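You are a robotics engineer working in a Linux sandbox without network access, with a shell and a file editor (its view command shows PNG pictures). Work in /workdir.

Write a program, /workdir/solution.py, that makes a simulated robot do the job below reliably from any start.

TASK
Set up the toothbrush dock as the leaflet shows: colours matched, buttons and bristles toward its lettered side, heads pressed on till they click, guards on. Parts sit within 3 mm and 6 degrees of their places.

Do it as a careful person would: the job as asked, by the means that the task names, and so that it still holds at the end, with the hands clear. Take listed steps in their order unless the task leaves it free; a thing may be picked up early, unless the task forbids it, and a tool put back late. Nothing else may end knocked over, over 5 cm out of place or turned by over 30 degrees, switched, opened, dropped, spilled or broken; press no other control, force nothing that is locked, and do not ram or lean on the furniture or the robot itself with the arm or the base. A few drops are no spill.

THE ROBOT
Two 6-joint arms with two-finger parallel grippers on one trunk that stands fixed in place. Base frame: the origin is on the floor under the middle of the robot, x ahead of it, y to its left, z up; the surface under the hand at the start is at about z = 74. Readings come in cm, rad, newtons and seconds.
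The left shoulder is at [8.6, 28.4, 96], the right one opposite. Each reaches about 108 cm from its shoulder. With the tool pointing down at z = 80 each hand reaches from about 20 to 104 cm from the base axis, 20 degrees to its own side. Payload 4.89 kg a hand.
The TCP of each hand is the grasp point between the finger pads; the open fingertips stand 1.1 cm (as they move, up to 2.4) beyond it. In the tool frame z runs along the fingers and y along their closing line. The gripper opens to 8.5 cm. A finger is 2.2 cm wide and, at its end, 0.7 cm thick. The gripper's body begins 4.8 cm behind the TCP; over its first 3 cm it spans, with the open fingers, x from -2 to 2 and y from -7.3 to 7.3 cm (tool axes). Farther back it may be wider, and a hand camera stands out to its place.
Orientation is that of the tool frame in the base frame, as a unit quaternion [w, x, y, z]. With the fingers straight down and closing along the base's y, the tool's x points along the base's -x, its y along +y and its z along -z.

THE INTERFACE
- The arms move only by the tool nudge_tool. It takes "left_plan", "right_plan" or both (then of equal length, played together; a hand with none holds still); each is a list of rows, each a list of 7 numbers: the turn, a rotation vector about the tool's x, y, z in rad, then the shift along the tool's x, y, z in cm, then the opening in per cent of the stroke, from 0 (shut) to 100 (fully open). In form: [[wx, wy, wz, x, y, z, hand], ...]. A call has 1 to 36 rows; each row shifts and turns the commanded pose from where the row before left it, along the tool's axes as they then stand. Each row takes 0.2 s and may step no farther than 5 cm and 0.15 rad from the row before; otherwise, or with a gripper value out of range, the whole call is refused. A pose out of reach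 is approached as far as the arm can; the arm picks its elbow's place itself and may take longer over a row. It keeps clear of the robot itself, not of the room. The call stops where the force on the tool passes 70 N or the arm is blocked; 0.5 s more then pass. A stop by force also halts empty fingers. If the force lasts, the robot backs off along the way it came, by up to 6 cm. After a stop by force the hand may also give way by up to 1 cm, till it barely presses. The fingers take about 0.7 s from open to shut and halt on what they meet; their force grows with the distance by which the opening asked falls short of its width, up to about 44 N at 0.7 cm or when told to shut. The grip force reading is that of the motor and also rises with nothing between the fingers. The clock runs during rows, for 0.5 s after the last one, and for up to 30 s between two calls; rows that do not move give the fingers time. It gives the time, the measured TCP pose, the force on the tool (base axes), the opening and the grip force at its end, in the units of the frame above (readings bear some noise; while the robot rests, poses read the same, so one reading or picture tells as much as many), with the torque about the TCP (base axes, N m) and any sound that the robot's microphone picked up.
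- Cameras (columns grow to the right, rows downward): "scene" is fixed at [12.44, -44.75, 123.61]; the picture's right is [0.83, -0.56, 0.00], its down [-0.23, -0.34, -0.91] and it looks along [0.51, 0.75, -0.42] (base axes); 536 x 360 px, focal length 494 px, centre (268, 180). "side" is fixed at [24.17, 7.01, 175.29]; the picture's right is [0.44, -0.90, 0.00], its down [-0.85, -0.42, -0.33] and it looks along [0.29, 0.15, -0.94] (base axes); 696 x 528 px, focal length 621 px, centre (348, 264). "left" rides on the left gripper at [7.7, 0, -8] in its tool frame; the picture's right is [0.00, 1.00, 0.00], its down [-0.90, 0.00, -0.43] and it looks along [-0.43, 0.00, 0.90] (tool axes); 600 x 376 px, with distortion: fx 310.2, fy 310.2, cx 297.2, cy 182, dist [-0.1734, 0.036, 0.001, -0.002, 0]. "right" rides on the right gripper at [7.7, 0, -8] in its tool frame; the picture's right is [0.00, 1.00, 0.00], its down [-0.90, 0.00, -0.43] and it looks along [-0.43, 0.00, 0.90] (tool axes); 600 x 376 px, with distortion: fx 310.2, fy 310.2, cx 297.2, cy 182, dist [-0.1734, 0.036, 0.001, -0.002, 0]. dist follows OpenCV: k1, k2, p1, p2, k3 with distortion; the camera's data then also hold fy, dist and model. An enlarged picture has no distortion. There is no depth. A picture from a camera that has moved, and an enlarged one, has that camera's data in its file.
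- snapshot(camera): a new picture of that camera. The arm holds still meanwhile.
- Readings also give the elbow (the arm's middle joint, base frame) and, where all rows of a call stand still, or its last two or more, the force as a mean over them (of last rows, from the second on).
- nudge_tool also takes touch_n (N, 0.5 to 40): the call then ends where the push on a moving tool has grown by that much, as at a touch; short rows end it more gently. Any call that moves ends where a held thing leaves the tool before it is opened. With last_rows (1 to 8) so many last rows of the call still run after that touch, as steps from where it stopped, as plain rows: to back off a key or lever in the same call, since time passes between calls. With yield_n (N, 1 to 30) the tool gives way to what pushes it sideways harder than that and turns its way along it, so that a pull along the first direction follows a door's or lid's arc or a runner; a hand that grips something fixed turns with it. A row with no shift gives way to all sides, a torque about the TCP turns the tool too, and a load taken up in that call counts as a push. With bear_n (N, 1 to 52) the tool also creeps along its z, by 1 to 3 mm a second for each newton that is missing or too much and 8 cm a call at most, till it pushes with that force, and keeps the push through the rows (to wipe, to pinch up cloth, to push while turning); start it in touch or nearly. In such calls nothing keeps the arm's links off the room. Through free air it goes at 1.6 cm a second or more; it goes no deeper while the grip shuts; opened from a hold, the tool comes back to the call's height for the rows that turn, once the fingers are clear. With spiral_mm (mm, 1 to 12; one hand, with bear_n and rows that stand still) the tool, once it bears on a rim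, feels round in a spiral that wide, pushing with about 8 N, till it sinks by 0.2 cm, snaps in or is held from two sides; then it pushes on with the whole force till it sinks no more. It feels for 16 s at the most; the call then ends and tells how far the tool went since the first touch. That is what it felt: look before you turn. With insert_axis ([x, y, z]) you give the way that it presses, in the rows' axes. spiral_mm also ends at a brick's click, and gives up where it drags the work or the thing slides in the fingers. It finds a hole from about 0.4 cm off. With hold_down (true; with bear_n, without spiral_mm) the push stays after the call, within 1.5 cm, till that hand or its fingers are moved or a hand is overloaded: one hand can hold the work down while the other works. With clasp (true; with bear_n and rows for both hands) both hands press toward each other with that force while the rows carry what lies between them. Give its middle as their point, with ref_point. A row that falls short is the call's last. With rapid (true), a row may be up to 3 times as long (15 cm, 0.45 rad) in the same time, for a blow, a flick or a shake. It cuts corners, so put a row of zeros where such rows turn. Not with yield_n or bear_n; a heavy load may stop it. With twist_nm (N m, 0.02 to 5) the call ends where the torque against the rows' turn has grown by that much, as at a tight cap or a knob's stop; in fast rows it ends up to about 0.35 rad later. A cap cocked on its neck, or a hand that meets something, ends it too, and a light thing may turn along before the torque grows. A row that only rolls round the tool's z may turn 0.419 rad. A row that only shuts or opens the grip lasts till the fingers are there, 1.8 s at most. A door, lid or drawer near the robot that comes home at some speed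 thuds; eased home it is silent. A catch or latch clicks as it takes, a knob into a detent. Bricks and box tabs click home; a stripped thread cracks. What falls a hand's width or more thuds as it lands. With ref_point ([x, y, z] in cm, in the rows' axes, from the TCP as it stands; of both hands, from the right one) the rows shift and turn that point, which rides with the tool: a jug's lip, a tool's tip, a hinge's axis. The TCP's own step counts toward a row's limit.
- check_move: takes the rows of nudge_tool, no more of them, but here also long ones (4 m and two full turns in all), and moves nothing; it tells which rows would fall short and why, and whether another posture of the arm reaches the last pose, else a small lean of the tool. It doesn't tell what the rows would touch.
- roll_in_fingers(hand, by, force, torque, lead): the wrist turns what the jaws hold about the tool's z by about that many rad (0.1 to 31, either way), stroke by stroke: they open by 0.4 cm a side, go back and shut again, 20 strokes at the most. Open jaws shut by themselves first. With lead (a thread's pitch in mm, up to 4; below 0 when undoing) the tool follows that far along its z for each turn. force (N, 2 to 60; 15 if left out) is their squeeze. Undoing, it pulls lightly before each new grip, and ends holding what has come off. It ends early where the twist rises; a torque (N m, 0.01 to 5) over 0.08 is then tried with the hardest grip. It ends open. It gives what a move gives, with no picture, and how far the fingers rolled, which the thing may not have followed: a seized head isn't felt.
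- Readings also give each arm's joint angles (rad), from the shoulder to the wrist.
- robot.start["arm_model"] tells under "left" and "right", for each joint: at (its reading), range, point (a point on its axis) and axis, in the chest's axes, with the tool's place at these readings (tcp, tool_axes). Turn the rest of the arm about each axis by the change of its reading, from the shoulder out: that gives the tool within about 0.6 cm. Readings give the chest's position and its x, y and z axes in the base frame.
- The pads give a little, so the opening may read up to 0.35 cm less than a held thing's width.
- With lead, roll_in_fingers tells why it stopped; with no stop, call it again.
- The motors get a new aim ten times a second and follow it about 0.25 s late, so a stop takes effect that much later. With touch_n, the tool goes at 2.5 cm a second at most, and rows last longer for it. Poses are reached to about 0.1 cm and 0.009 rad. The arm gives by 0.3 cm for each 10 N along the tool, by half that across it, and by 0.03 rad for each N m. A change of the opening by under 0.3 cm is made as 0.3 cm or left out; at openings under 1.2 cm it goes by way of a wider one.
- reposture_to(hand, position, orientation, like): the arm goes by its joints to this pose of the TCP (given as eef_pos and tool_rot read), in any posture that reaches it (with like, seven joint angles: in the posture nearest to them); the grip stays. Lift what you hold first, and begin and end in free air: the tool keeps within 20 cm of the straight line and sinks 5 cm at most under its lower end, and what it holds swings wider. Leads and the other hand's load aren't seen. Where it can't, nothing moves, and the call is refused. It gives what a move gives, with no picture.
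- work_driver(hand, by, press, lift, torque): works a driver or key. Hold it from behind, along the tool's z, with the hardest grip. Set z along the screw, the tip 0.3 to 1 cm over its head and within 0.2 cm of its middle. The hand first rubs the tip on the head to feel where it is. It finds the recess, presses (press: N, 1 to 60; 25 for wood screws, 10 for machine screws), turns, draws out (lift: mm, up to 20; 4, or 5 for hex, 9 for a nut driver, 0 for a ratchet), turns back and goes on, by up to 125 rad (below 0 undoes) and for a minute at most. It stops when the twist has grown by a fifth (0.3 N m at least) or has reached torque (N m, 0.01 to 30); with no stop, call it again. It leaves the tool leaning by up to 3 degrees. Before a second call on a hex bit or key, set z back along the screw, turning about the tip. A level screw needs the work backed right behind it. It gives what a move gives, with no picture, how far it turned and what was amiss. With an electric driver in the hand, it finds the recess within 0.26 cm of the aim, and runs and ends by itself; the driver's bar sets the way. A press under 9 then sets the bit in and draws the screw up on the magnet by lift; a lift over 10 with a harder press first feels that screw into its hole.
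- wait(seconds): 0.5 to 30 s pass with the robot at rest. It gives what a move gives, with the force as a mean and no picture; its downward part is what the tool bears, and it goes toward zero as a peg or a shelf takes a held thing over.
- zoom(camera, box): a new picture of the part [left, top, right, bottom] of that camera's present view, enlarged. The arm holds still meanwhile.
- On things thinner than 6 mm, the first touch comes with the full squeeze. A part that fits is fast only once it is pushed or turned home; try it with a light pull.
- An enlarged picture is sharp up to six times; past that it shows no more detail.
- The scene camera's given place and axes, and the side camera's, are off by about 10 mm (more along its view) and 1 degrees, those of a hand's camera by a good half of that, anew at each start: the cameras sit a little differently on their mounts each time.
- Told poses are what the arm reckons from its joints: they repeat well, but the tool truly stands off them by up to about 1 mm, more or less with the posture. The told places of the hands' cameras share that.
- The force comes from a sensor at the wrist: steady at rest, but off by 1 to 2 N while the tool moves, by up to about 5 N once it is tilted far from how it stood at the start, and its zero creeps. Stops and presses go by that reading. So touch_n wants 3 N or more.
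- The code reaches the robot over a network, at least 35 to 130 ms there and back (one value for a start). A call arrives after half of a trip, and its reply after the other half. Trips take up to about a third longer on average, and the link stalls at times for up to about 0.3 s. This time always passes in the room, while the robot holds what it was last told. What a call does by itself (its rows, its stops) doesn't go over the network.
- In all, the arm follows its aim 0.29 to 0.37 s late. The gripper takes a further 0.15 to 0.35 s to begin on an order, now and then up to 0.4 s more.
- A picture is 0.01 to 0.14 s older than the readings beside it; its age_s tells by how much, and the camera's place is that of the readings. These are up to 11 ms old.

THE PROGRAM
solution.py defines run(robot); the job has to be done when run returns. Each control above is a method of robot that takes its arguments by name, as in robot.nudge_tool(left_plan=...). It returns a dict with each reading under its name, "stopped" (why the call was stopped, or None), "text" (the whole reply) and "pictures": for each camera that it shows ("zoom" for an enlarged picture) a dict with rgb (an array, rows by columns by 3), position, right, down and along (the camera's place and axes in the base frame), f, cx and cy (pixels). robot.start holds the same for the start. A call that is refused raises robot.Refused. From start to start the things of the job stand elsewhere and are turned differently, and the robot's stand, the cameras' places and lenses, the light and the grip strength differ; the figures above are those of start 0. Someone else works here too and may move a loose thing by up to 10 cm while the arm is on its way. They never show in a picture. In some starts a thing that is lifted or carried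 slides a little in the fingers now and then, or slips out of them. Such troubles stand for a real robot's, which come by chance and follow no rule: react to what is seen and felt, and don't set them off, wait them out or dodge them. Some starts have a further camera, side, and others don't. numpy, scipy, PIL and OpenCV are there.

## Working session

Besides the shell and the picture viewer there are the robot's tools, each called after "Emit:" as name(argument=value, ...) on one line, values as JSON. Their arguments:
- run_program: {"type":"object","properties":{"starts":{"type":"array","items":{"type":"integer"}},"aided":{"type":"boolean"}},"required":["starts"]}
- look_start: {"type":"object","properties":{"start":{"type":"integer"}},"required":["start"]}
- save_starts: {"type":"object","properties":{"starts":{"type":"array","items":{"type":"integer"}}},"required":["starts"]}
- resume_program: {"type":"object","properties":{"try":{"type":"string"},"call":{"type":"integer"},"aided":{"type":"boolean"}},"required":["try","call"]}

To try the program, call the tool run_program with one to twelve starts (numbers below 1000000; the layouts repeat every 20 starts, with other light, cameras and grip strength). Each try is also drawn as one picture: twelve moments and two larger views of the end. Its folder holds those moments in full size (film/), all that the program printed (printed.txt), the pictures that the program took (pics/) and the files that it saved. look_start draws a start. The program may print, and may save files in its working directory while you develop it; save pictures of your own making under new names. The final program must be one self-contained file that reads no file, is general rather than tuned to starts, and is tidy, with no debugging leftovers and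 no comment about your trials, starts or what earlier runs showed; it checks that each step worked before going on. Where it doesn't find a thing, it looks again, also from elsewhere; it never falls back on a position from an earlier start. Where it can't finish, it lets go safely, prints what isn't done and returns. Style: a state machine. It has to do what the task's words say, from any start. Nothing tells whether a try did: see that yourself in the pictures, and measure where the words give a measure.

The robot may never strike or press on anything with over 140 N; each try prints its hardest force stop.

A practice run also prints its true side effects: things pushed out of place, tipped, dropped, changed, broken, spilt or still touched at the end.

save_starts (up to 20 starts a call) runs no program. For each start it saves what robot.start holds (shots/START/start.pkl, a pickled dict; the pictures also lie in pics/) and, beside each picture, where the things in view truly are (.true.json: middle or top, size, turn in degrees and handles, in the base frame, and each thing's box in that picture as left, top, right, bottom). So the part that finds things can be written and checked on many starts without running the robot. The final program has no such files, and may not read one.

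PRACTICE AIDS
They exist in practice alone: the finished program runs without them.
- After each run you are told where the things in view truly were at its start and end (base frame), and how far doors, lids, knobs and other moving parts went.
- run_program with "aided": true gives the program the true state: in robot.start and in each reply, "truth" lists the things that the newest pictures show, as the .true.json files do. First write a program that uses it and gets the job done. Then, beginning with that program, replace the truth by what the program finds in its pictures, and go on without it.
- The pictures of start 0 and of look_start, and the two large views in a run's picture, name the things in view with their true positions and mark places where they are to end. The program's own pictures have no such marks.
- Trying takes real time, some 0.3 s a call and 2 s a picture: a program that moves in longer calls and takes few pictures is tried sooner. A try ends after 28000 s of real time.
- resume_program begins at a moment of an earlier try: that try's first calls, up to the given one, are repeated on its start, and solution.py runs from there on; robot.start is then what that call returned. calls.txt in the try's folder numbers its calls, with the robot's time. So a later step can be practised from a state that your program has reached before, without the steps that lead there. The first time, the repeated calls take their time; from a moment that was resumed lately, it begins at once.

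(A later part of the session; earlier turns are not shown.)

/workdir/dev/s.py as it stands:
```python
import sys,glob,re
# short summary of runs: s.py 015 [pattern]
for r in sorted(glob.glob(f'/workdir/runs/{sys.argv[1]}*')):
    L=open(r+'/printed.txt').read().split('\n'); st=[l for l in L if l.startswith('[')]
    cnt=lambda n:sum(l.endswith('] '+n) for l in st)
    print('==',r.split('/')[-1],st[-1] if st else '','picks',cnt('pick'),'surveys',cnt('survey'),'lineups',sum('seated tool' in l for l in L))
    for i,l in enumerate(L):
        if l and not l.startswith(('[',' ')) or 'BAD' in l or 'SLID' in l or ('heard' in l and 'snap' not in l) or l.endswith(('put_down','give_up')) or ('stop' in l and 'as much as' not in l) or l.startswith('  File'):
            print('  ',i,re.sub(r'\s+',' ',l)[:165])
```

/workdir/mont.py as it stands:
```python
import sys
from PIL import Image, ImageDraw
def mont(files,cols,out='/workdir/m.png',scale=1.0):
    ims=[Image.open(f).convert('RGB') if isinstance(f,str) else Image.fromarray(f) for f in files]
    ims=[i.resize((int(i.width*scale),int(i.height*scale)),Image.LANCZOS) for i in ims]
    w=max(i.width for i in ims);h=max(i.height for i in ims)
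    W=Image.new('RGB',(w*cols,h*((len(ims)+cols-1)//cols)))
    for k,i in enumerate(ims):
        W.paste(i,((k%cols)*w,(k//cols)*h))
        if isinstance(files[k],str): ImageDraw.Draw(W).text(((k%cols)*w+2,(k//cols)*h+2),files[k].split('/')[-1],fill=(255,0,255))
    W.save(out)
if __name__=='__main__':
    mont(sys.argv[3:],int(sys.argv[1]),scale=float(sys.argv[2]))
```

Emit:
run_program(starts=[5,13,17,4], aided=true)

```text
start 5: the program ran to its end; ended at 1877 s after 976 calls; force stops 0; side effects: none; picture: runs/015_start5/film.png
truly, at the start (base frame, cm): toothbrush dock middle [69.3, 8.8, 75.8], turned 37.0 degrees; blue toothbrush handle middle [70.2, 33.3, 82.7], turned -95.0 degrees; blue marker ring middle [65.1, 32.2, 75.0], turned 172.0 degrees; bristle guard middle [67.6, -15.1, 75.7], turned -171.0 degrees; green toothbrush handle middle [71.1, 44.5, 82.7], turned -95.0 degrees; green marker ring middle [64.6, 37.0, 75.0], turned -83.0 degrees; bristle guard middle [66.8, -10.5, 75.7], turned -71.0 degrees; orange toothbrush handle middle [69.7, 27.7, 82.7], turned -95.0 degrees; orange marker ring middle [62.0, 46.4, 75.0], turned -180.0 degrees; bristle guard middle [69.5, -29.0, 75.7], turned 35.0 degrees; purple toothbrush handle middle [70.7, 38.9, 82.7], turned -95.0 degrees; purple marker ring middle [62.2, 27.1, 75.0], turned -118.0 degrees; bristle guard middle [60.6, -20.8, 75.7], turned -28.0 degrees; brush head middle [72.0, -11.4, 78.4], turned -86.0 degrees; brush head middle [72.4, -16.8, 78.4], turned -86.0 degrees; brush head middle [72.7, -22.2, 78.4], turned -86.0 degrees
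truly, at the end (base frame, cm): toothbrush dock middle [69.3, 8.8, 75.8], turned 37.0 degrees; blue toothbrush handle middle [62.2, 3.3, 83.3], turned 37.0 degrees; blue marker ring middle [62.2, 3.3, 89.1], turned 149.0 degrees; bristle guard middle [67.6, -15.1, 75.7], turned -171.0 degrees; green toothbrush handle middle [66.9, 7.0, 83.3], turned 37.0 degrees; green marker ring middle [66.8, 7.0, 89.1], turned -136.0 degrees; bristle guard middle [66.8, -10.5, 75.7], turned -71.0 degrees; orange toothbrush handle middle [71.8, 10.7, 83.3], turned 37.0 degrees; orange marker ring middle [71.8, 10.7, 89.1], turned 133.0 degrees; bristle guard middle [69.5, -29.0, 75.7], turned 35.0 degrees; purple toothbrush handle middle [76.6, 14.3, 83.3], turned 37.0 degrees; purple marker ring middle [66.4, 29.9, 75.0], turned -129.0 degrees; bristle guard middle [60.6, -20.8, 75.7], turned -28.0 degrees; brush head middle [72.0, -11.4, 78.4], turned -86.0 degrees; brush head middle [72.4, -16.8, 78.4], turned -86.0 degrees; brush head middle [72.7, -22.2, 78.4], turned -86.0 degrees
orce on the tool changed by as much as  [72.3, 10.54, 91.19] [-1.2, -0.4, 1.3]
[945 t1826 cpu203] release
[948 t1830 cpu203] check
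   #245 recognise orange ring [71.74 10.76 88.73] y0.0 t0.5 d[-0.18  0.31 -0.01] e0.61 c0.49 ev51 | T[ 0.07 -0.16 -0.03] y10 t0
[952 t1835 cpu203] take_stock
[952 t1835 cpu203] choose
   orange ring cost 2.5 gap 3.5 tool [72.09 10.41 91.29] y135.0 t0.0 rel [0.5  0.   2.56]
[952 t1835 cpu207] approach
   #246 approach orange ring [71.78 10.73 88.73] y0.0 t0.5 d[ 0.04 -0.02  0.  ] e0.74 c0.46 ev34 | T[ 0.03 -0.13 -0.03] y10 t0
[957 t1847 cpu207] pick
   gap 1.94 held [ 0.53 -0.   -2.62] y-134.9 t0.3
[963 t1856 cpu207] carry
   to orange [71.91 10.45 88.74] y33.4 t0.0 cost 0.0
[964 t1858 cpu207] insert
   #247 held orange ring [71.88 10.44 93.03] y33.3 t0.2 d[-0.01  0.05 -0.03] e0.76 c0.57 ev39 | T[ 0.12 -0.04 -0.03] y43 t1
       in tool [ 0.55 -0.05 -2.65] y-134.9 t0.3
   #248 measure_seat orange handle [71.74 10.71 75.24] y-56.6 t0.0 d[-0.17  0.27  0.  ] e0.80 c0.41 ev46 | T[ 0.06  0.05 -0.07] y-53 t0
   #249 held orange ring [71.79 10.74 92.95] y33.2 t0.4 d[-0.01  0.05 -0.03] e0.76 c0.56 ev39 | T[ 0.02 -0.04 -0.05] y43 t1
       in tool [ 0.55 -0.05 -2.65] y-134.9 t0.3
   #250 measure_seat orange handle [71.77 10.72 75.24] y-56.6 t0.0 d[-0.14  0.27  0.  ] e0.78 c0.43 ev44 | T[ 0.03  0.04 -0.07] y-53 t0
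   seated tool [72.32 10.56 91.39]
   stop stopped in row 23 (left hand): the force on the tool changed by as much as  [72.29, 10.54, 91.36] [-0.7, -0.1, 1.6]
[968 t1866 cpu208] release
[971 t1870 cpu208] check
   #251 recognise orange ring [71.68 10.75 88.77] y0.0 t0.3 d[-0.23  0.31  0.03] e0.61 c0.54 ev56 | T[ 0.12 -0.05 -0.06] y43 t0
[975 t1875 cpu208] take_stock
[975 t1875 cpu208] choose
   orange ring cost 2.5 gap 3.5 tool [72.09 10.41 91.29] y135.0 t0.0 rel [0.45 0.01 2.56]
[975 t1875 cpu208] give_up
[975 t1875 cpu208] finish
Not done: the guard at the blue socket is not in its place.
Not done: the guard at the green socket is not in its place.
Not done: the guard at the orange socket is not in its place.
Not done: the guard at the purple socket is not in its place.
Not done: the head at the blue socket is not in its place.
Not done: the head at the green socket is not in its place.
Not done: the head at the orange socket is not in its place.
Not done: the head at the purple socket is not in its place.
Not done: the ring at the orange socket is not in its place.
Not done: the ring at the purple socket is not in its place.

start 13: the program ran to its end; ended at 1424 s after 727 calls; force stops 0; side effects: none; picture: runs/015_start13/film.png
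truly, at the start (base frame, cm): toothbrush dock middle [60.0, 31.5, 75.8], turned 138.0 degrees; blue toothbrush handle middle [67.8, 54.7, 82.7], turned -90.0 degrees; blue marker ring middle [61.5, 51.4, 75.0], turned 49.0 degrees; bristle guard middle [51.9, 3.2, 74.9], turned 179.0 degrees; green toothbrush handle middle [67.8, 65.9, 82.7], turned -90.0 degrees; green marker ring middle [61.5, 55.7, 75.0], turned 96.0 degrees; bristle guard middle [63.2, 6.7, 75.7], turned 42.0 degrees; orange toothbrush handle middle [67.8, 49.1, 82.7], turned -90.0 degrees; orange marker ring middle [63.0, 72.9, 74.4], turned -106.0 degrees; bristle guard middle [63.8, -10.8, 75.7], turned 42.0 degrees; purple toothbrush handle middle [67.8, 60.3, 82.7], turned -90.0 degrees; purple marker ring middle [58.3, 47.2, 75.0], turned -52.0 degrees; bristle guard middle [62.4, -4.3, 75.7], turned 125.0 degrees; brush head middle [69.1, 6.8, 78.4], turned -92.0 degrees; brush head middle [68.9, 1.4, 78.4], turned -92.0 degrees; brush head middle [68.6, -4.0, 78.4], turned -92.0 degrees
truly, at the end (base frame, cm): toothbrush dock middle [60.0, 31.5, 75.8], turned 138.0 degrees; blue toothbrush handle middle [66.7, 25.5, 83.3], turned 138.0 degrees; blue marker ring middle [66.7, 25.5, 89.1], turned 50.0 degrees; bristle guard middle [51.9, 3.2, 74.9], turned 179.0 degrees; green toothbrush handle middle [62.2, 29.5, 83.3], turned 138.0 degrees; green marker ring middle [62.2, 29.5, 89.1], turned 39.0 degrees; bristle guard middle [63.2, 6.7, 75.7], turned 42.0 degrees; orange toothbrush handle middle [57.7, 33.6, 83.3], turned 137.0 degrees; orange marker ring middle [57.8, 33.7, 89.1], turned -148.0 degrees; bristle guard middle [63.8, -10.8, 75.7], turned 42.0 degrees; purple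 toothbrush handle middle [53.3, 37.6, 83.3], turned 141.0 degrees; purple marker ring middle [53.3, 37.6, 89.1], turned 56.0 degrees; bristle guard middle [62.4, -4.3, 75.7], turned 125.0 degrees; brush head middle [66.8, 25.7, 93.3], turned 141.0 degrees; brush head middle [54.9, 82.1, 77.8], turned 108.0 degrees; brush head middle [62.3, 29.7, 93.3], turned 141.0 degrees
cpu135] measure_dock
   #144 measure_dock dock [60.38 31.86 77.56] y51.2 t0.0 d[ 0.38 -0.14 -0.  ] e0.51 c0.88 ev218 | T[-0.38 -0.36  0.04] y48 t0
[672 t1310 cpu136] carry
   to orange [58.04 33.74 89.46] y51.2 t0.0 cost 0.6
[673 t1315 cpu136] insert
   #145 held head [58.12 33.7  93.8 ] y51.5 t0.5 d[ 0.02  0.01 -0.01] e0.69 c1.00 ev107 | T[-0.11  0.    0.11] y51 t0
       in tool [-0.03 -0.01 -7.87] y0.0 t0.1
   #146 measure_seat orange ringed handle [57.86 33.67 75.16] y51.2 t0.0 d[-0.18 -0.07  0.  ] e0.71 c0.24 ev40 BAD
insert: the orange ringed handle is not where it was
[674 t1315 cpu136] recover
[674 t1315 cpu136] survey
[691 t1341 cpu136] find_dock
[691 t1341 cpu139] measure_dock
   #147 measure_dock dock [59.99 31.51 77.56] y47.9 t0.0 d[-0.01  0.01 -0.  ] e0.95 c1.00 ev448 | T[ 0.01 -0.01  0.04] y48 t0
[695 t1352 cpu140] carry
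   to orange [57.77 33.52 89.46] y47.9 t0.0 cost 0.6
[696 t1356 cpu140] insert
   #148 held head [57.87 33.39 93.57] y47.7 t0.2 d[ 0.02  0.01 -0.01] e0.69 c1.00 ev104 | T[-0.17 -0.01  0.05] y48 t0
       in tool [-0.03 -0.01 -7.87] y0.0 t0.1
   #149 measure_seat orange ringed handle [57.8  33.57 75.16] y47.9 t0.0 d[ 0.03  0.05 -0.  ] e0.68 c0.12 ev36 BAD
insert: the orange ringed handle is not where it was
[697 t1356 cpu140] recover
[697 t1356 cpu140] survey
[714 t1381 cpu140] find_dock
[714 t1381 cpu143] measure_dock
   #150 measure_dock dock [60.02 31.45 77.56] y47.9 t0.0 d[ 0.02 -0.05  0.  ] e0.94 c1.00 ev511 | T[-0.02  0.05  0.04] y48 t0
[718 t1391 cpu144] carry
   to orange [57.79 33.46 89.46] y47.9 t0.0 cost 0.6
[719 t1398 cpu144] insert
   #151 held head [57.86 33.43 93.74] y48.0 t0.5 d[ 0.02  0.01 -0.01] e0.68 c1.00 ev103 | T[-0.08 -0.04  0.08] y48 t0
       in tool [-0.03 -0.   -7.87] y0.0 t0.1
   #152 measure_seat orange ringed handle [57.8  33.59 75.16] y47.9 t0.0 d[ 0.01  0.12 -0.  ] e0.66 c0.14 ev33 BAD
insert: the orange ringed handle is not where it was
[720 t1398 cpu144] recover
[720 t1398 cpu144] give_up
   stop stopped in row 23 (left hand): the force on the tool changed by as much as  [54.75, 82.0, 81.8] [0.7, -0.1, 0.6]
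[726 t1422 cpu144] finish
Not done: the guard at the blue socket is not in its place.
Not done: the guard at the green socket is not in its place.
Not done: the guard at the orange socket is not in its place.
Not done: the guard at the purple socket is not in its place.
Not done: the head at the orange socket is not in its place.
Not done: the head at the purple socket is not in its place.

start 17: the program ran to its end; ended at 1436 s after 679 calls; force stops 0; side effects: none; picture: runs/015_start17/film.png
truly, at the start (base frame, cm): toothbrush dock middle [57.6, 20.1, 75.8], turned 23.0 degrees; blue toothbrush handle middle [67.7, 44.6, 82.7], turned -90.0 degrees; blue marker ring middle [56.3, 40.7, 75.0], turned 76.0 degrees; bristle guard middle [53.8, 5.6, 75.0], turned -141.0 degrees; green toothbrush handle middle [67.7, 55.8, 82.7], turned -90.0 degrees; green marker ring middle [62.7, 33.8, 74.4], turned 37.0 degrees; bristle guard middle [65.1, -18.2, 75.7], turned -27.0 degrees; orange toothbrush handle middle [67.7, 39.0, 82.7], turned -90.0 degrees; orange marker ring middle [60.7, 58.4, 75.0], turned 137.0 degrees; bristle guard middle [57.0, -15.5, 75.7], turned 125.0 degrees; purple toothbrush handle middle [67.7, 50.2, 82.7], turned -90.0 degrees; purple marker ring middle [59.9, 45.6, 75.0], turned -78.0 degrees; bristle guard middle [60.5, -3.0, 75.7], turned -16.0 degrees; brush head middle [70.0, -2.7, 78.4], turned -96.0 degrees; brush head middle [69.5, -8.0, 78.4], turned -96.0 degrees; brush head middle [69.0, -13.4, 78.4], turned -96.0 degrees
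truly, at the end (base frame, cm): toothbrush dock middle [57.6, 20.1, 75.8], turned 23.0 degrees; blue toothbrush handle middle [49.3, 16.5, 83.3], turned 24.0 degrees; blue marker ring middle [49.3, 16.5, 89.1], turned 54.0 degrees; bristle guard middle [55.3, 30.7, 74.9], turned 104.0 degrees; green toothbrush handle middle [54.8, 18.9, 83.3], turned 23.0 degrees; green marker ring middle [54.9, 18.9, 89.1], turned 112.0 degrees; bristle guard middle [60.6, 21.0, 96.2], turned 24.0 degrees; orange toothbrush handle middle [60.4, 21.3, 83.3], turned 18.0 degrees; orange marker ring middle [60.4, 21.3, 89.1], turned 40.0 degrees; bristle guard middle [54.9, 18.6, 96.1], turned -157.0 degrees; purple toothbrush handle middle [65.9, 23.6, 83.3], turned 23.0 degrees; purple marker ring middle [65.9, 23.7, 89.1], turned -84.0 degrees; bristle guard middle [66.0, 23.3, 96.2], turned 23.0 degrees; brush head middle [66.0, 23.5, 93.3], turned 24.0 degrees; brush head middle [60.5, 21.1, 93.3], turned 24.0 degrees; brush head middle [54.9, 18.7, 93.3], turned 24.0 degrees
0.0 d[-0.16 -0.01 -0.02] e0.77 c0.74 ev107 | T[0.16 0.09 0.05] y-247 t0
[625 t1333 cpu148] take_stock
[625 t1333 cpu148] choose
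   guard cost 33.2 gap 3.4 tool [53.75  5.46 76.67] y128.6 t20.0 rel [-1.56  0.    1.32]
[625 t1333 cpu150] approach
   #139 approach guard [54.34  4.72 74.9 ] y143.3 t90.0 d[-0.05  0.05 -0.  ] e0.85 c0.80 ev61 | T[0.14 0.02 0.1 ] y-231 t90
[630 t1347 cpu150] pick
   gap 1.75 held [-1.57 -0.   -1.28] y180.0 t110.3
[636 t1357 cpu150] carry
carry: the arm fell short
[638 t1366 cpu150] recover
[638 t1366 cpu150] survey
[655 t1392 cpu150] find_dock
[655 t1392 cpu152] measure_dock
   #140 measure_dock dock [57.48 20.07 77.5 ] y-66.2 t0.0 d[-0.02  0.07 -0.  ] e0.94 c1.00 ev574 | T[0.12 0.03 0.1 ] y-67 t0
[659 t1405 cpu153] carry
   to blue [49.4  16.09 94.9 ] y113.8 t0.0 cost 28.7
[661 t1415 cpu153] insert
   #141 SLID guard [49.93 14.68 99.48] y114.0 t25.2 d[ 0.52 -0.97  0.15] e0.73 c0.28 ev33 | T[-0.36  0.8  -0.29] y-246 t0
       in tool [-0.74 -0.08  0.06] y-180.0 t135.7
   #142 measure_seat head [48.96 16.98 89.4 ] y-66.3 t0.0 d[-0.29  0.54  0.  ] e0.46 c0.81 ev56 | T[5.86 1.97 0.12] y-66 t0
   #143 held guard [49.55 15.56 99.25] y113.8 t14.3 d[ 0.01 -0.   -0.  ] e0.66 c0.28 ev26 BAD | T[-0.35  0.9  -0.16] y-246 t11
       in tool [-0.74 -0.09  0.07] y-180.0 t135.7
insert: the guard is not seen in the fingers
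[664 t1418 cpu154] recover
[664 t1418 cpu154] survey
survey: the arm fell short
[665 t1419 cpu154] recover
[665 t1419 cpu154] survey
survey: the arm fell short
[666 t1420 cpu154] recover
[666 t1420 cpu154] survey
survey: the arm fell short
[667 t1421 cpu154] recover
[667 t1421 cpu154] survey
survey: the arm fell short
[668 t1422 cpu154] recover
[668 t1422 cpu154] survey
survey: the arm fell short
[669 t1423 cpu154] recover
[669 t1423 cpu154] survey
survey: the arm fell short
[670 t1424 cpu154] recover
[670 t1424 cpu154] survey
survey: the arm fell short
[671 t1425 cpu154] recover
[671 t1425 cpu154] survey
survey: the arm fell short
[672 t1426 cpu154] recover
[672 t1426 cpu154] survey
survey: the arm fell short
[673 t1427 cpu154] recover
[673 t1427 cpu154] survey
survey: the arm fell short
[674 t1428 cpu154] recover
[674 t1428 cpu154] give_up
   stop stopped in row 13 (left hand): the force on the tool changed by as much as  [49.66, 15.18, 98.11] [-4.3, 0.6, 2.7]
   heard thud [49.66, 15.19, 98.11] [-4.1, 0.9, 1.6]
give_up: the arm fell short
[678 t1435 cpu154] finish
Not done: the guard at the blue socket is not in its place.

start 4: the program ran to its end; ended at 751 s after 399 calls; force stops 0; side effects: none; picture: runs/015_start4/film.png
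truly, at the start (base frame, cm): toothbrush dock middle [70.9, 24.0, 75.8], turned -170.0 degrees; blue toothbrush handle middle [77.8, 49.7, 82.7], turned -90.0 degrees; blue marker ring middle [65.6, 49.4, 75.0], turned 35.0 degrees; bristle guard middle [80.6, -11.3, 75.7], turned -20.0 degrees; green toothbrush handle middle [77.8, 60.9, 82.7], turned -90.0 degrees; green marker ring middle [64.6, 45.8, 75.0], turned 1.0 degrees; bristle guard middle [70.2, -3.4, 75.7], turned -122.0 degrees; orange toothbrush handle middle [77.8, 44.1, 82.7], turned -90.0 degrees; orange marker ring middle [60.0, 67.6, 74.4], turned -178.0 degrees; bristle guard middle [70.9, -15.1, 75.7], turned 76.0 degrees; purple toothbrush handle middle [77.8, 55.3, 82.7], turned -90.0 degrees; purple marker ring middle [73.8, 55.6, 75.0], turned -176.0 degrees; bristle guard middle [66.8, -16.0, 75.7], turned -13.0 degrees; brush head middle [74.5, 3.0, 78.4], turned -81.0 degrees; brush head middle [75.4, -2.4, 78.4], turned -81.0 degrees; brush head middle [76.2, -7.7, 78.4], turned -81.0 degrees
truly, at the end (base frame, cm): toothbrush dock middle [70.9, 24.0, 75.8], turned -170.0 degrees; blue toothbrush handle middle [77.8, 49.7, 82.7], turned -89.0 degrees; blue marker ring middle [65.6, 49.4, 75.0], turned 35.0 degrees; bristle guard middle [80.6, -11.3, 75.7], turned -20.0 degrees; green toothbrush handle middle [73.8, 24.6, 83.3], turned -172.0 degrees; green marker ring middle [64.6, 45.8, 75.0], turned 1.0 degrees; bristle guard middle [70.2, -3.4, 75.7], turned -122.0 degrees; orange toothbrush handle middle [77.8, 44.1, 82.7], turned -90.0 degrees; orange marker ring middle [60.0, 67.6, 74.4], turned -178.0 degrees; bristle guard middle [70.9, -15.1, 75.7], turned 76.0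 degrees; purple toothbrush handle middle [60.7, 82.1, 82.1], turned -171.0 degrees; purple marker ring middle [73.8, 55.6, 75.0], turned -176.0 degrees; bristle guard middle [66.8, -16.0, 75.7], turned -13.0 degrees; brush head middle [74.5, 3.0, 78.4], turned -81.0 degrees; brush head middle [75.4, -2.4, 78.4], turned -81.0 degrees; brush head middle [76.2, -7.7, 78.4], turned -81.0 degrees
8 cpu106] find_dock
[362 t678 cpu111] measure_dock
   #43 measure_dock dock [70.99 24.03 77.58] y100.0 t0.0 d[-0.01 -0.22 -0.  ] e0.96 c1.00 ev466 | T[-0.09 -0.03  0.02] y-260 t0
[366 t689 cpu111] carry
   to purple [62.13 22.47 75.18] y100.0 t0.0 cost 0.1
[367 t692 cpu111] insert
   #44 held purple handle [62.13 22.49 79.28] y100.1 t0.1 d[0.   0.01 0.01] e0.70 c0.26 ev29 BAD | T[-0.02 -0.06  0.09] y-261 t0
       in tool [  0.1   -0.01 -11.72] y-45.2 t0.2
insert: the purple handle is not seen in the fingers
[368 t692 cpu112] recover
[368 t692 cpu112] survey
[385 t715 cpu112] find_dock
[385 t715 cpu117] measure_dock
   #45 measure_dock dock [71.03 24.02 77.58] y100.0 t0.0 d[0.03 0.02 0.  ] e0.95 c0.98 ev469 | T[-0.13 -0.02  0.02] y-260 t0
[389 t726 cpu117] carry
   to purple [62.16 22.46 75.18] y100.0 t0.0 cost 0.1
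[390 t729 cpu117] insert
   #46 held purple handle [62.23 22.5  79.42] y99.8 t0.4 d[0.02 0.   0.  ] e0.71 c0.28 ev33 | T[-0.09 -0.06  0.05] y-261 t0
       in tool [  0.07  -0.02 -11.73] y-45.2 t0.2
   #47 measure_seat dock [70.97 24.03 77.58] y99.9 t0.0 d[-0.06  0.01 -0.  ] e0.94 c0.71 ev196 | T[-0.07 -0.03  0.02] y-260 t0
   #48 held purple handle [62.04 22.42 79.38] y99.7 t0.4 d[ 0.01 -0.    0.01] e0.69 c0.25 ev28 BAD | T[ 0.02 -0.11  0.09] y-261 t1
       in tool [  0.07   0.01 -11.73] y-45.3 t0.1
insert: the purple handle is not seen in the fingers
[393 t731 cpu118] recover
[393 t731 cpu118] give_up
   stop stopped in row 25 (left hand): the force on the tool changed by as much as  [60.88, 81.98, 85.72] [0.1, 0.0, 0.6]
[398 t750 cpu119] finish
Not done: the guard at the blue socket is not in its place.
Not done: the guard at the green socket is not in its place.
Not done: the guard at the orange socket is not in its place.
Not done: the guard at the purple socket is not in its place.
Not done: the handle at the blue socket is not in its place.
Not done: the handle at the orange socket is not in its place.
Not done: the handle at the purple socket is not in its place.
Not done: the head at the blue socket is not in its place.
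Not done: the head at the green socket is not in its place.
Not done: the head at the orange socket is not in its place.
Not done: the head at the purple socket is not in its place.
Not done: the ring at the blue socket is not in its place.
Not done: the ring at the green socket is not in its place.
Not done: the ring at the orange socket is not in its place.
Not done: the ring at the purple socket is not in its place.
```

```bash
cd /workdir; python3 dev/s.py 015 | grep -v "Not done" | awk '/^==/{n=0} n++<13' | cut -c1-150; grep -h "measure_dock dock\|^    \[" runs/015_start5/printed.txt runs/015_start13/printed.txt runs/015_start17/printed.txt | cut -c1-130 | head -20
```

```text
== 015_start13 [726 t1422 cpu144] finish picks 11 surveys 14 lineups 15
   43  #14 SLID purple handle [53.25 37.15 78.23] y44.9 t0.6 d[-0.04 -0.44 -1.16] e0.72 c0.61 ev54 | T[-0.05 0.41 1.25] y48 t1
   234  #86 recognise orange ring [57.79 33.63 88.59] y-0.0 t0.1 d[ 0.01 0.12 -0.07] e0.83 c0.01 ev40 BAD | T[0.01 0.07 0.12] y-238 t0
   236  #87 recognise orange ring [52.77 29.67 74.6 ] y-0.0 t0.0 d[ 0.27 -1.08 0.35] e0.07 c0.13 ev-65 BAD | T[ 5.03 4.03 14.1 ] y-238 t0
   237 take_stock: no ring is found
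   244  #89 recognise orange ring [57.79 33.62 88.6 ] y-0.0 t0.2 d[ 0.01 0.12 -0.05] e0.82 c0.03 ev43 BAD | T[0.01 0.08 0.1 ] y-238 t0
   246  #90 recognise orange ring [49.46 35.79 74.47] y0.0 t0.1 d[1.21 1.04 0.17] e0.11 c0.15 ev-52 BAD | T[ 3.84 1.81 14.23] y-34 t0
   247 take_stock: no ring is found
   257  #94 recognise head [72.26 44.23 75.01] y177.8 t91.2 d[ 1.39 -1.33 0.27] e0.38 c0.76 ev88 BAD | T[ -3.04 -41.21 3.23] y-182 t0
   260  #97 recognise head [71.4 48.81 74.33] y-152.1 t88.7 d[ 0.68 -0.27 -0.28] e0.34 c0.82 ev95 BAD | T[ -2.58 -45.77 3.78] y-182 t0
   328  #119 measure_seat orange ringed handle [57.8 33.59 75.16] y51.1 t0.0 d[-0.21 -0.13 -0. ] e0.73 c0.18 ev40 BAD
   329 insert: the orange ringed handle is not where it was
   340  #122 measure_seat orange ringed handle [57.8 33.59 75.16] y47.9 t0.0 d[ 0.03 0.1 -0. ] e0.68 c0.12 ev35 BAD
== 015_start17 [678 t1435 cpu154] finish picks 17 surveys 14 lineups 15
   147  stop stopped in row 3 (left hand): the held thing left the tool; the commanded p [62.65, 33.31, 81.5] [-0.3, 0.1, -0.5]
   148 pick: stopped in row 3 (left hand): the held thing left the tool; the commanded pose is now the measured one
   192  #59 recognise head [34.8 68.23 74.68] y-118.0 t0.0 d[-1.76 -1.26 0.38] e0.02 c0.14 ev-128 BAD | T[ 35.32 -70.69 -0.07] y-186 t0
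   193  #60 recognise head [70.82 38.04 74.56] y173.9 t89.6 d[ 0.59 -0.31 -0.45] e0.23 c0.77 ev37 BAD | T[ -1.09 -44.48 3.95] y-186 t0
   194  #61 recognise head [71.1 50.7 73.96] y-172.3 t83.6 d[ 0.69 -0.11 -0.59] e0.27 c0.79 ev61 BAD | T[ -1.19 -49.68 4.09] y-186 t0
   195  #62 recognise head [70.55 40.91 75.39] y-11.9 t94.9 d[ 0.38 0.06 -0.07] e0.18 c0.84 ev24 BAD | T[ -0.88 -47.34 3.57] y-186 t0
   196  #63 recognise head [70.81 36.6 74.63] y174.3 t88.9 d[ 0.53 0.75 -0.32] e0.25 c0.80 ev57 BAD | T[ -1.03 -43.04 3.82] y-186 t0
   198  #65 recognise head [71.72 58.2 75.16] y179.1 t88.8 d[1.1 0.09 0.56] e0.35 c0.42 ev7 BAD | T[ -1.6 -57.12 2.93] y-186 t0
   199  #66 recognise head [71.8 53.41 74.98] y176.1 t87.2 d[1.12 0.05 0.49] e0.35 c0.43 ev13 BAD | T[ -1.62 -52.34 3.01] y-186 t0
   200  #67 recognise head [71.39 36.95 74.52] y-124.7 t91.6 d[-0.31 -0.05 -0.29] e0.21 c0.67 ev17 BAD | T[ 2.27 -38.93 3.79] y-186 t0
   201  #68 recognise head [74.54 -9.78 74.38] y36.1 t88.7 d[-1.36 0. -0.49] e0.04 c0.88 ev-21 BAD | T[-3.01 -1.35 3.99] y-186 t0
   202  #69 recognise head [71.73 58.24 74.27] y-82.7 t87.9 d[-0.76 1.35 -0.28] e0.28 c0.34 ev-28 BAD | T[ 1.81 -62.03 3.78] y-186 t0
== 015_start4 [398 t750 cpu119] finish picks 2 surveys 14 lineups 1
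   40  #12 held purple handle [62.09 22.43 79.41] y100.0 t0.2 d[ 0.01 -0.01 0.01] e0.69 c0.23 ev28 BAD | T[ 0.01 -0.02 -0.04] y-261 t0
   42 insert: the purple handle is not seen in the fingers
   51  #14 held purple handle [62.23 22.43 79.31] y99.7 t0.6 d[ 0.01 -0. -0. ] e0.69 c0.26 ev30 BAD | T[-0.08 -0.04 0.07] y-261 t1
   53 insert: the purple handle is not seen in the fingers
   62  #16 held purple handle [62.24 22.48 79.24] y100.5 t0.4 d[ 0.01 -0.01 0. ] e0.67 c0.27 ev28 BAD | T[-0.01 -0.08 0.03] y-260 t0
   64 insert: the purple handle is not seen in the fingers
   73  #18 held purple handle [62.11 22.54 79.37] y99.7 t0.1 d[ 0. -0. 0.01] e0.68 c0.24 ev27 BAD | T[-0.02 -0.12 0.1 ] y-261 t0
   75 insert: the purple handle is not seen in the fingers
   87  #22 held purple handle [62.12 22.5 79.38] y100.1 t0.3 d[ 0.01 -0. 0.01] e0.70 c0.23 ev28 BAD | T[-0.02 -0.09 0.09] y-261 t0
   89 insert: the purple handle is not seen in the fingers
   98  #24 held purple handle [62.18 22.48 79.24] y99.8 t0.4 d[ 0. -0. -0.] e0.67 c0.27 ev28 BAD | T[-0.04 -0.06 0.04] y-261 t0
   100 insert: the purple handle is not seen in the fingers
== 015_start5 [975 t1875 cpu208] finish picks 36 surveys 2 lineups 36
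   176  #60 recognise orange ring [71.77 10.75 88.67] y-0.0 t0.3 d[ 0.09 -0.04 -0.07] e0.86 c0.16 ev58 BAD | T[ 0.04 -0.15 0.03] y-217 t0
   178  #61 recognise orange ring [51.46 68.6 74.67] y0.0 t0.0 d[-0.79 1.35 0.33] e0.00 c0.45 ev-57 BAD | T[ 10.74 -41.5 -0.06] y-208 t0
   179  #62 recognise orange ring [86.34 73.66 74.65] y0.0 t0.0 d[0.09 1.41 0.31] e0.03 c0.30 ev-59 BAD | T[-24.14 -46.56 -0.04] y-208 t0
   180  #63 recognise orange ring [ 53.69 -43.75 74.14] y0.0 t0.0 d[ 0.44 1.5 -0.2 ] e0.03 c0.26 ev-61 BAD | T[ 8.51 47.05 14.57] y59 t0
   181  #64 recognise orange ring [80.2 74.68 73.64] y-0.0 t0.0 d[ 0.45 1.43 -0.7 ] e0.07 c0.28 ev-52 BAD | T[-18. -47.58 0.97] y-208 t0
   182  #65 recognise orange ring [ 53.92 -49.75 73.71] y-0.0 t0.0 d[ 0.92 -0.75 -0.63] e0.08 c0.31 ev-49 BAD | T[ 8.28 53.05 15. ] y59 t0
   183  #66 recognise orange ring [86.59 69.41 73.98] y-0.0 t0.0 d[ 0.84 -0.34 -0.36] e0.01 c0.26 ev-71 BAD | T[-24.39 -42.31 0.63] y-208 t0
   184  #67 recognise orange ring [ 57.67 -49.53 73.94] y0.0 t0.0 d[-0.08 -1.03 -0.4 ] e0.08 c0.32 ev-45 BAD | T[ 4.53 52.83 14.77] y59 t0
   185  #68 recognise orange ring [64.7 70.27 74.03] y-0.0 t0.0 d[ 0.7 1.27 -0.31] e0.00 c0.15 ev-70 BAD | T[ -2.5 -43.17 0.57] y-208 t0
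   186  #69 recognise orange ring [79.22 71.29 73.99] y0.0 t0.0 d[ 0.22 1.29 -0.35] e0.02 c0.24 ev-68 BAD | T[-17.02 -44.19 0.61] y-208 t0
   192 pick: the fingers did not close on the purple ring
   799 [975 t1875 cpu208] give_up
    [ 0.67  0.5   0.43  0.   -0.   -0.01] [69.3   8.96 77.64] y-52.5 t0.0
   #71 measure_dock dock [69.41  8.79 77.64] y-56.6 t0.0 d[-0.34  0.29  0.  ] e0.46 c0.75 ev177 | T[-0.11  0.01 -0.04] y-53 t0
    [ 0.06  0.37 -0.45 -0.   -0.01  0.  ] [60.   31.49 77.56] y47.9 t0.0
   #88 measure_dock dock [60.   31.49 77.56] y47.9 t0.0 d[ 0.   -0.01 -0.  ] e0.94 c1.00 ev578 | T[-0.    0.01  0.04] y48 t0
   #91 measure_dock dock [60.35 31.83 77.56] y51.1 t0.0 d[0.6  0.08 0.  ] e0.48 c0.85 ev227 | T[-0.35 -0.33  0.04] y48 t0
   #120 measure_dock dock [60.   31.48 77.56] y47.9 t0.0 d[-0.   -0.02 -0.  ] e0.95 c1.00 ev447 | T[0.   0.02 0.04] y48 t0
   #123 measure_dock dock [60.   31.49 77.56] y47.9 t0.0 d[-0.   -0.01 -0.  ] e0.95 c1.00 ev515 | T[0.   0.01 0.04] y48 t0
   #126 measure_dock dock [60.39 31.95 77.56] y51.8 t0.0 d[0.64 0.2  0.  ] e0.49 c0.85 ev198 | T[-0.39 -0.45  0.04] y48 t0
   #129 measure_dock dock [59.99 31.48 77.56] y47.9 t0.0 d[-0.01 -0.02 -0.  ] e0.95 c1.00 ev450 | T[0.01 0.02 0.04] y48 t0
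   #132 measure_dock dock [60.   31.48 77.56] y47.9 t0.0 d[ 0.   -0.02  0.  ] e0.95 c1.00 ev523 | T[-0.    0.02  0.04] y48 t0
   #135 measure_dock dock [60.4  31.96 77.56] y51.8 t0.0 d[0.65 0.21 0.  ] e0.50 c0.85 ev201 | T[-0.4  -0.46  0.04] y48 t0
   #138 measure_dock dock [60.   31.48 77.56] y47.8 t0.0 d[-0.   -0.02 -0.  ] e0.95 c1.00 ev447 | T[0.   0.02 0.04] y48 t0
   #141 measure_dock dock [60.01 31.49 77.56] y47.9 t0.0 d[ 0.01 -0.01  0.  ] e0.95 c1.00 ev518 | T[-0.01  0.01  0.04] y48 t0
   #144 measure_dock dock [60.38 31.86 77.56] y51.2 t0.0 d[ 0.38 -0.14 -0.  ] e0.51 c0.88 ev218 | T[-0.38 -0.36  0.04] y48 t0
   #147 measure_dock dock [59.99 31.51 77.56] y47.9 t0.0 d[-0.01  0.01 -0.  ] e0.95 c1.00 ev448 | T[ 0.01 -0.01  0.04] y48 t0
   #150 measure_dock dock [60.02 31.45 77.56] y47.9 t0.0 d[ 0.02 -0.05  0.  ] e0.94 c1.00 ev511 | T[-0.02  0.05  0.04] y48 t0
    [ 0.33  0.08 -0.5  -0.01  0.   -0.01] [57.47 20.08 77.5 ] y-66.3 t0.0
   #48 measure_dock dock [57.49 20.1  77.5 ] y-66.1 t0.0 d[-0.01  0.1   0.  ] e0.91 c0.96 ev499 | T[0.11 0.   0.1 ] y-66 t0
   #80 measure_dock dock [57.5  20.07 77.5 ] y-66.3 t0.0 d[-0.   -0.18 -0.  ] e0.93 c1.00 ev528 | T[0.1  0.03 0.1 ] y-67 t0
   #140 measure_dock dock [57.48 20.07 77.5 ] y-66.2 t0.0 d[-0.02  0.07 -0.  ] e0.94 c1.00 ev574 | T[0.12 0.03 0.1 ] y-67 t0
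```

```bash
cd /workdir && python3 mont.py 3 0.9 runs/015_start13/f014.jpg runs/015_start13/f122.jpg runs/015_start4/f012.jpg runs/015_start17/f139.jpg runs/015_start17/f141.jpg runs/015_start17/f142.jpg; cp m.png m1.png; python3 mont.py 2 0.7 runs/015_start13/f086.jpg runs/015_start5/f060.jpg runs/015_start13/f094.jpg runs/015_start17/f065.jpg; grep -n "orange handle\|#13[0-9] recognise guard" runs/015_start17/printed.txt | cut -c1-150; sed -n 138,150p runs/015_start17/printed.txt | cut -c1-150
```

```text
9:   #3 recognise orange handle [67.54 38.98 74.48] y-178.3 t0.0 d[0.21 0.23 0.29] e0.75 c0.77 ev218 | T[0.2  0.02 0.09] y-180 t0
77:   orange handle cost 1.0 gap 4.2 tool [67.54 38.98 86.18] y136.7 t0.0 rel [-0.  -0.  11.7]
79:   #25 approach orange handle [67.59 38.94 74.48] y-178.4 t0.0 d[ 0.05 -0.04  0.  ] e0.67 c0.51 ev60 | T[0.16 0.06 0.09] y-180 t0
85:   #26 held orange handle [60.1  21.23 79.31] y-66.3 t0.1 d[ 0.02 -0.05 -0.01] e0.69 c0.67 ev50 | T[0.09 0.13 0.06] y-72 t0
88:   #28 held orange handle [60.3  21.23 79.26] y-66.3 t0.1 d[ 0.02 -0.04 -0.01] e0.68 c0.67 ev50 | T[0.11 0.12 0.11] y-72 t0
95:   #30 recognise orange handle [60.29 21.25 75.08] y-70.2 t0.0 d[ 0.08 -0.03 -0.01] e0.74 c0.85 ev208 | T[0.11 0.13 0.09] y-72 t0
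187:   #57 measure_seat orange handle [60.33 21.2  75.1 ] y-66.1 t0.0 d[ 0.1 -0.1  0. ] e0.77 c0.41 ev45 | T[0.07 0.17 0.07] y-72 t0
372:   #130 recognise guard [60.47 20.9  94.92] y114.5 t0.0 d[ 0.08 -0.02  0.02] e0.75 c0.83 ev112 | T[0.13 0.1  0.11] y-66 t0
396:   #138 recognise guard [54.74 18.51 94.87] y113.5 t0.0 d[-0.16 -0.01 -0.02] e0.77 c0.74 ev107 | T[0.16 0.09 0.05] y-247 t0
   stop stopped in row 23 (left hand): the force on the tool changed by as much as  [49.29, 16.47, 91.07] [-0.1, 0.0, 1.0]
[200 t459 cpu51] release
[203 t463 cpu51] check
   #46 recognise blue ring [49.25 16.44 88.51] y0.0 t0.2 d[ 0.02 -0.01 -0.08] e0.90 c0.92 ev87 | T[0.05 0.05 0.19] y-36 t0
[207 t468 cpu52] take_stock
[207 t468 cpu52] choose
   green ring cost 2.7 gap 3.5 tool [62.59 33.26 76.39] y90.0 t0.0 rel [ 0.5  -0.    2.57]
[207 t468 cpu55] approach
   #47 approach green ring [62.56 33.76 73.82] y0.0 t0.3 d[-0.03 -0.    0.  ] e0.79 c0.65 ev54 | T[0.14 0.05 0.18] y-53 t0
[212 t483 cpu55] pick
   stop stopped in row 3 (left hand): the held thing left the tool; the commanded p [62.65, 33.31, 81.5] [-0.3, 0.1, -0.5]
pick: stopped in row 3 (left hand): the held thing left the tool; the commanded pose is now the measured one
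[218 t493 cpu56] recover
```

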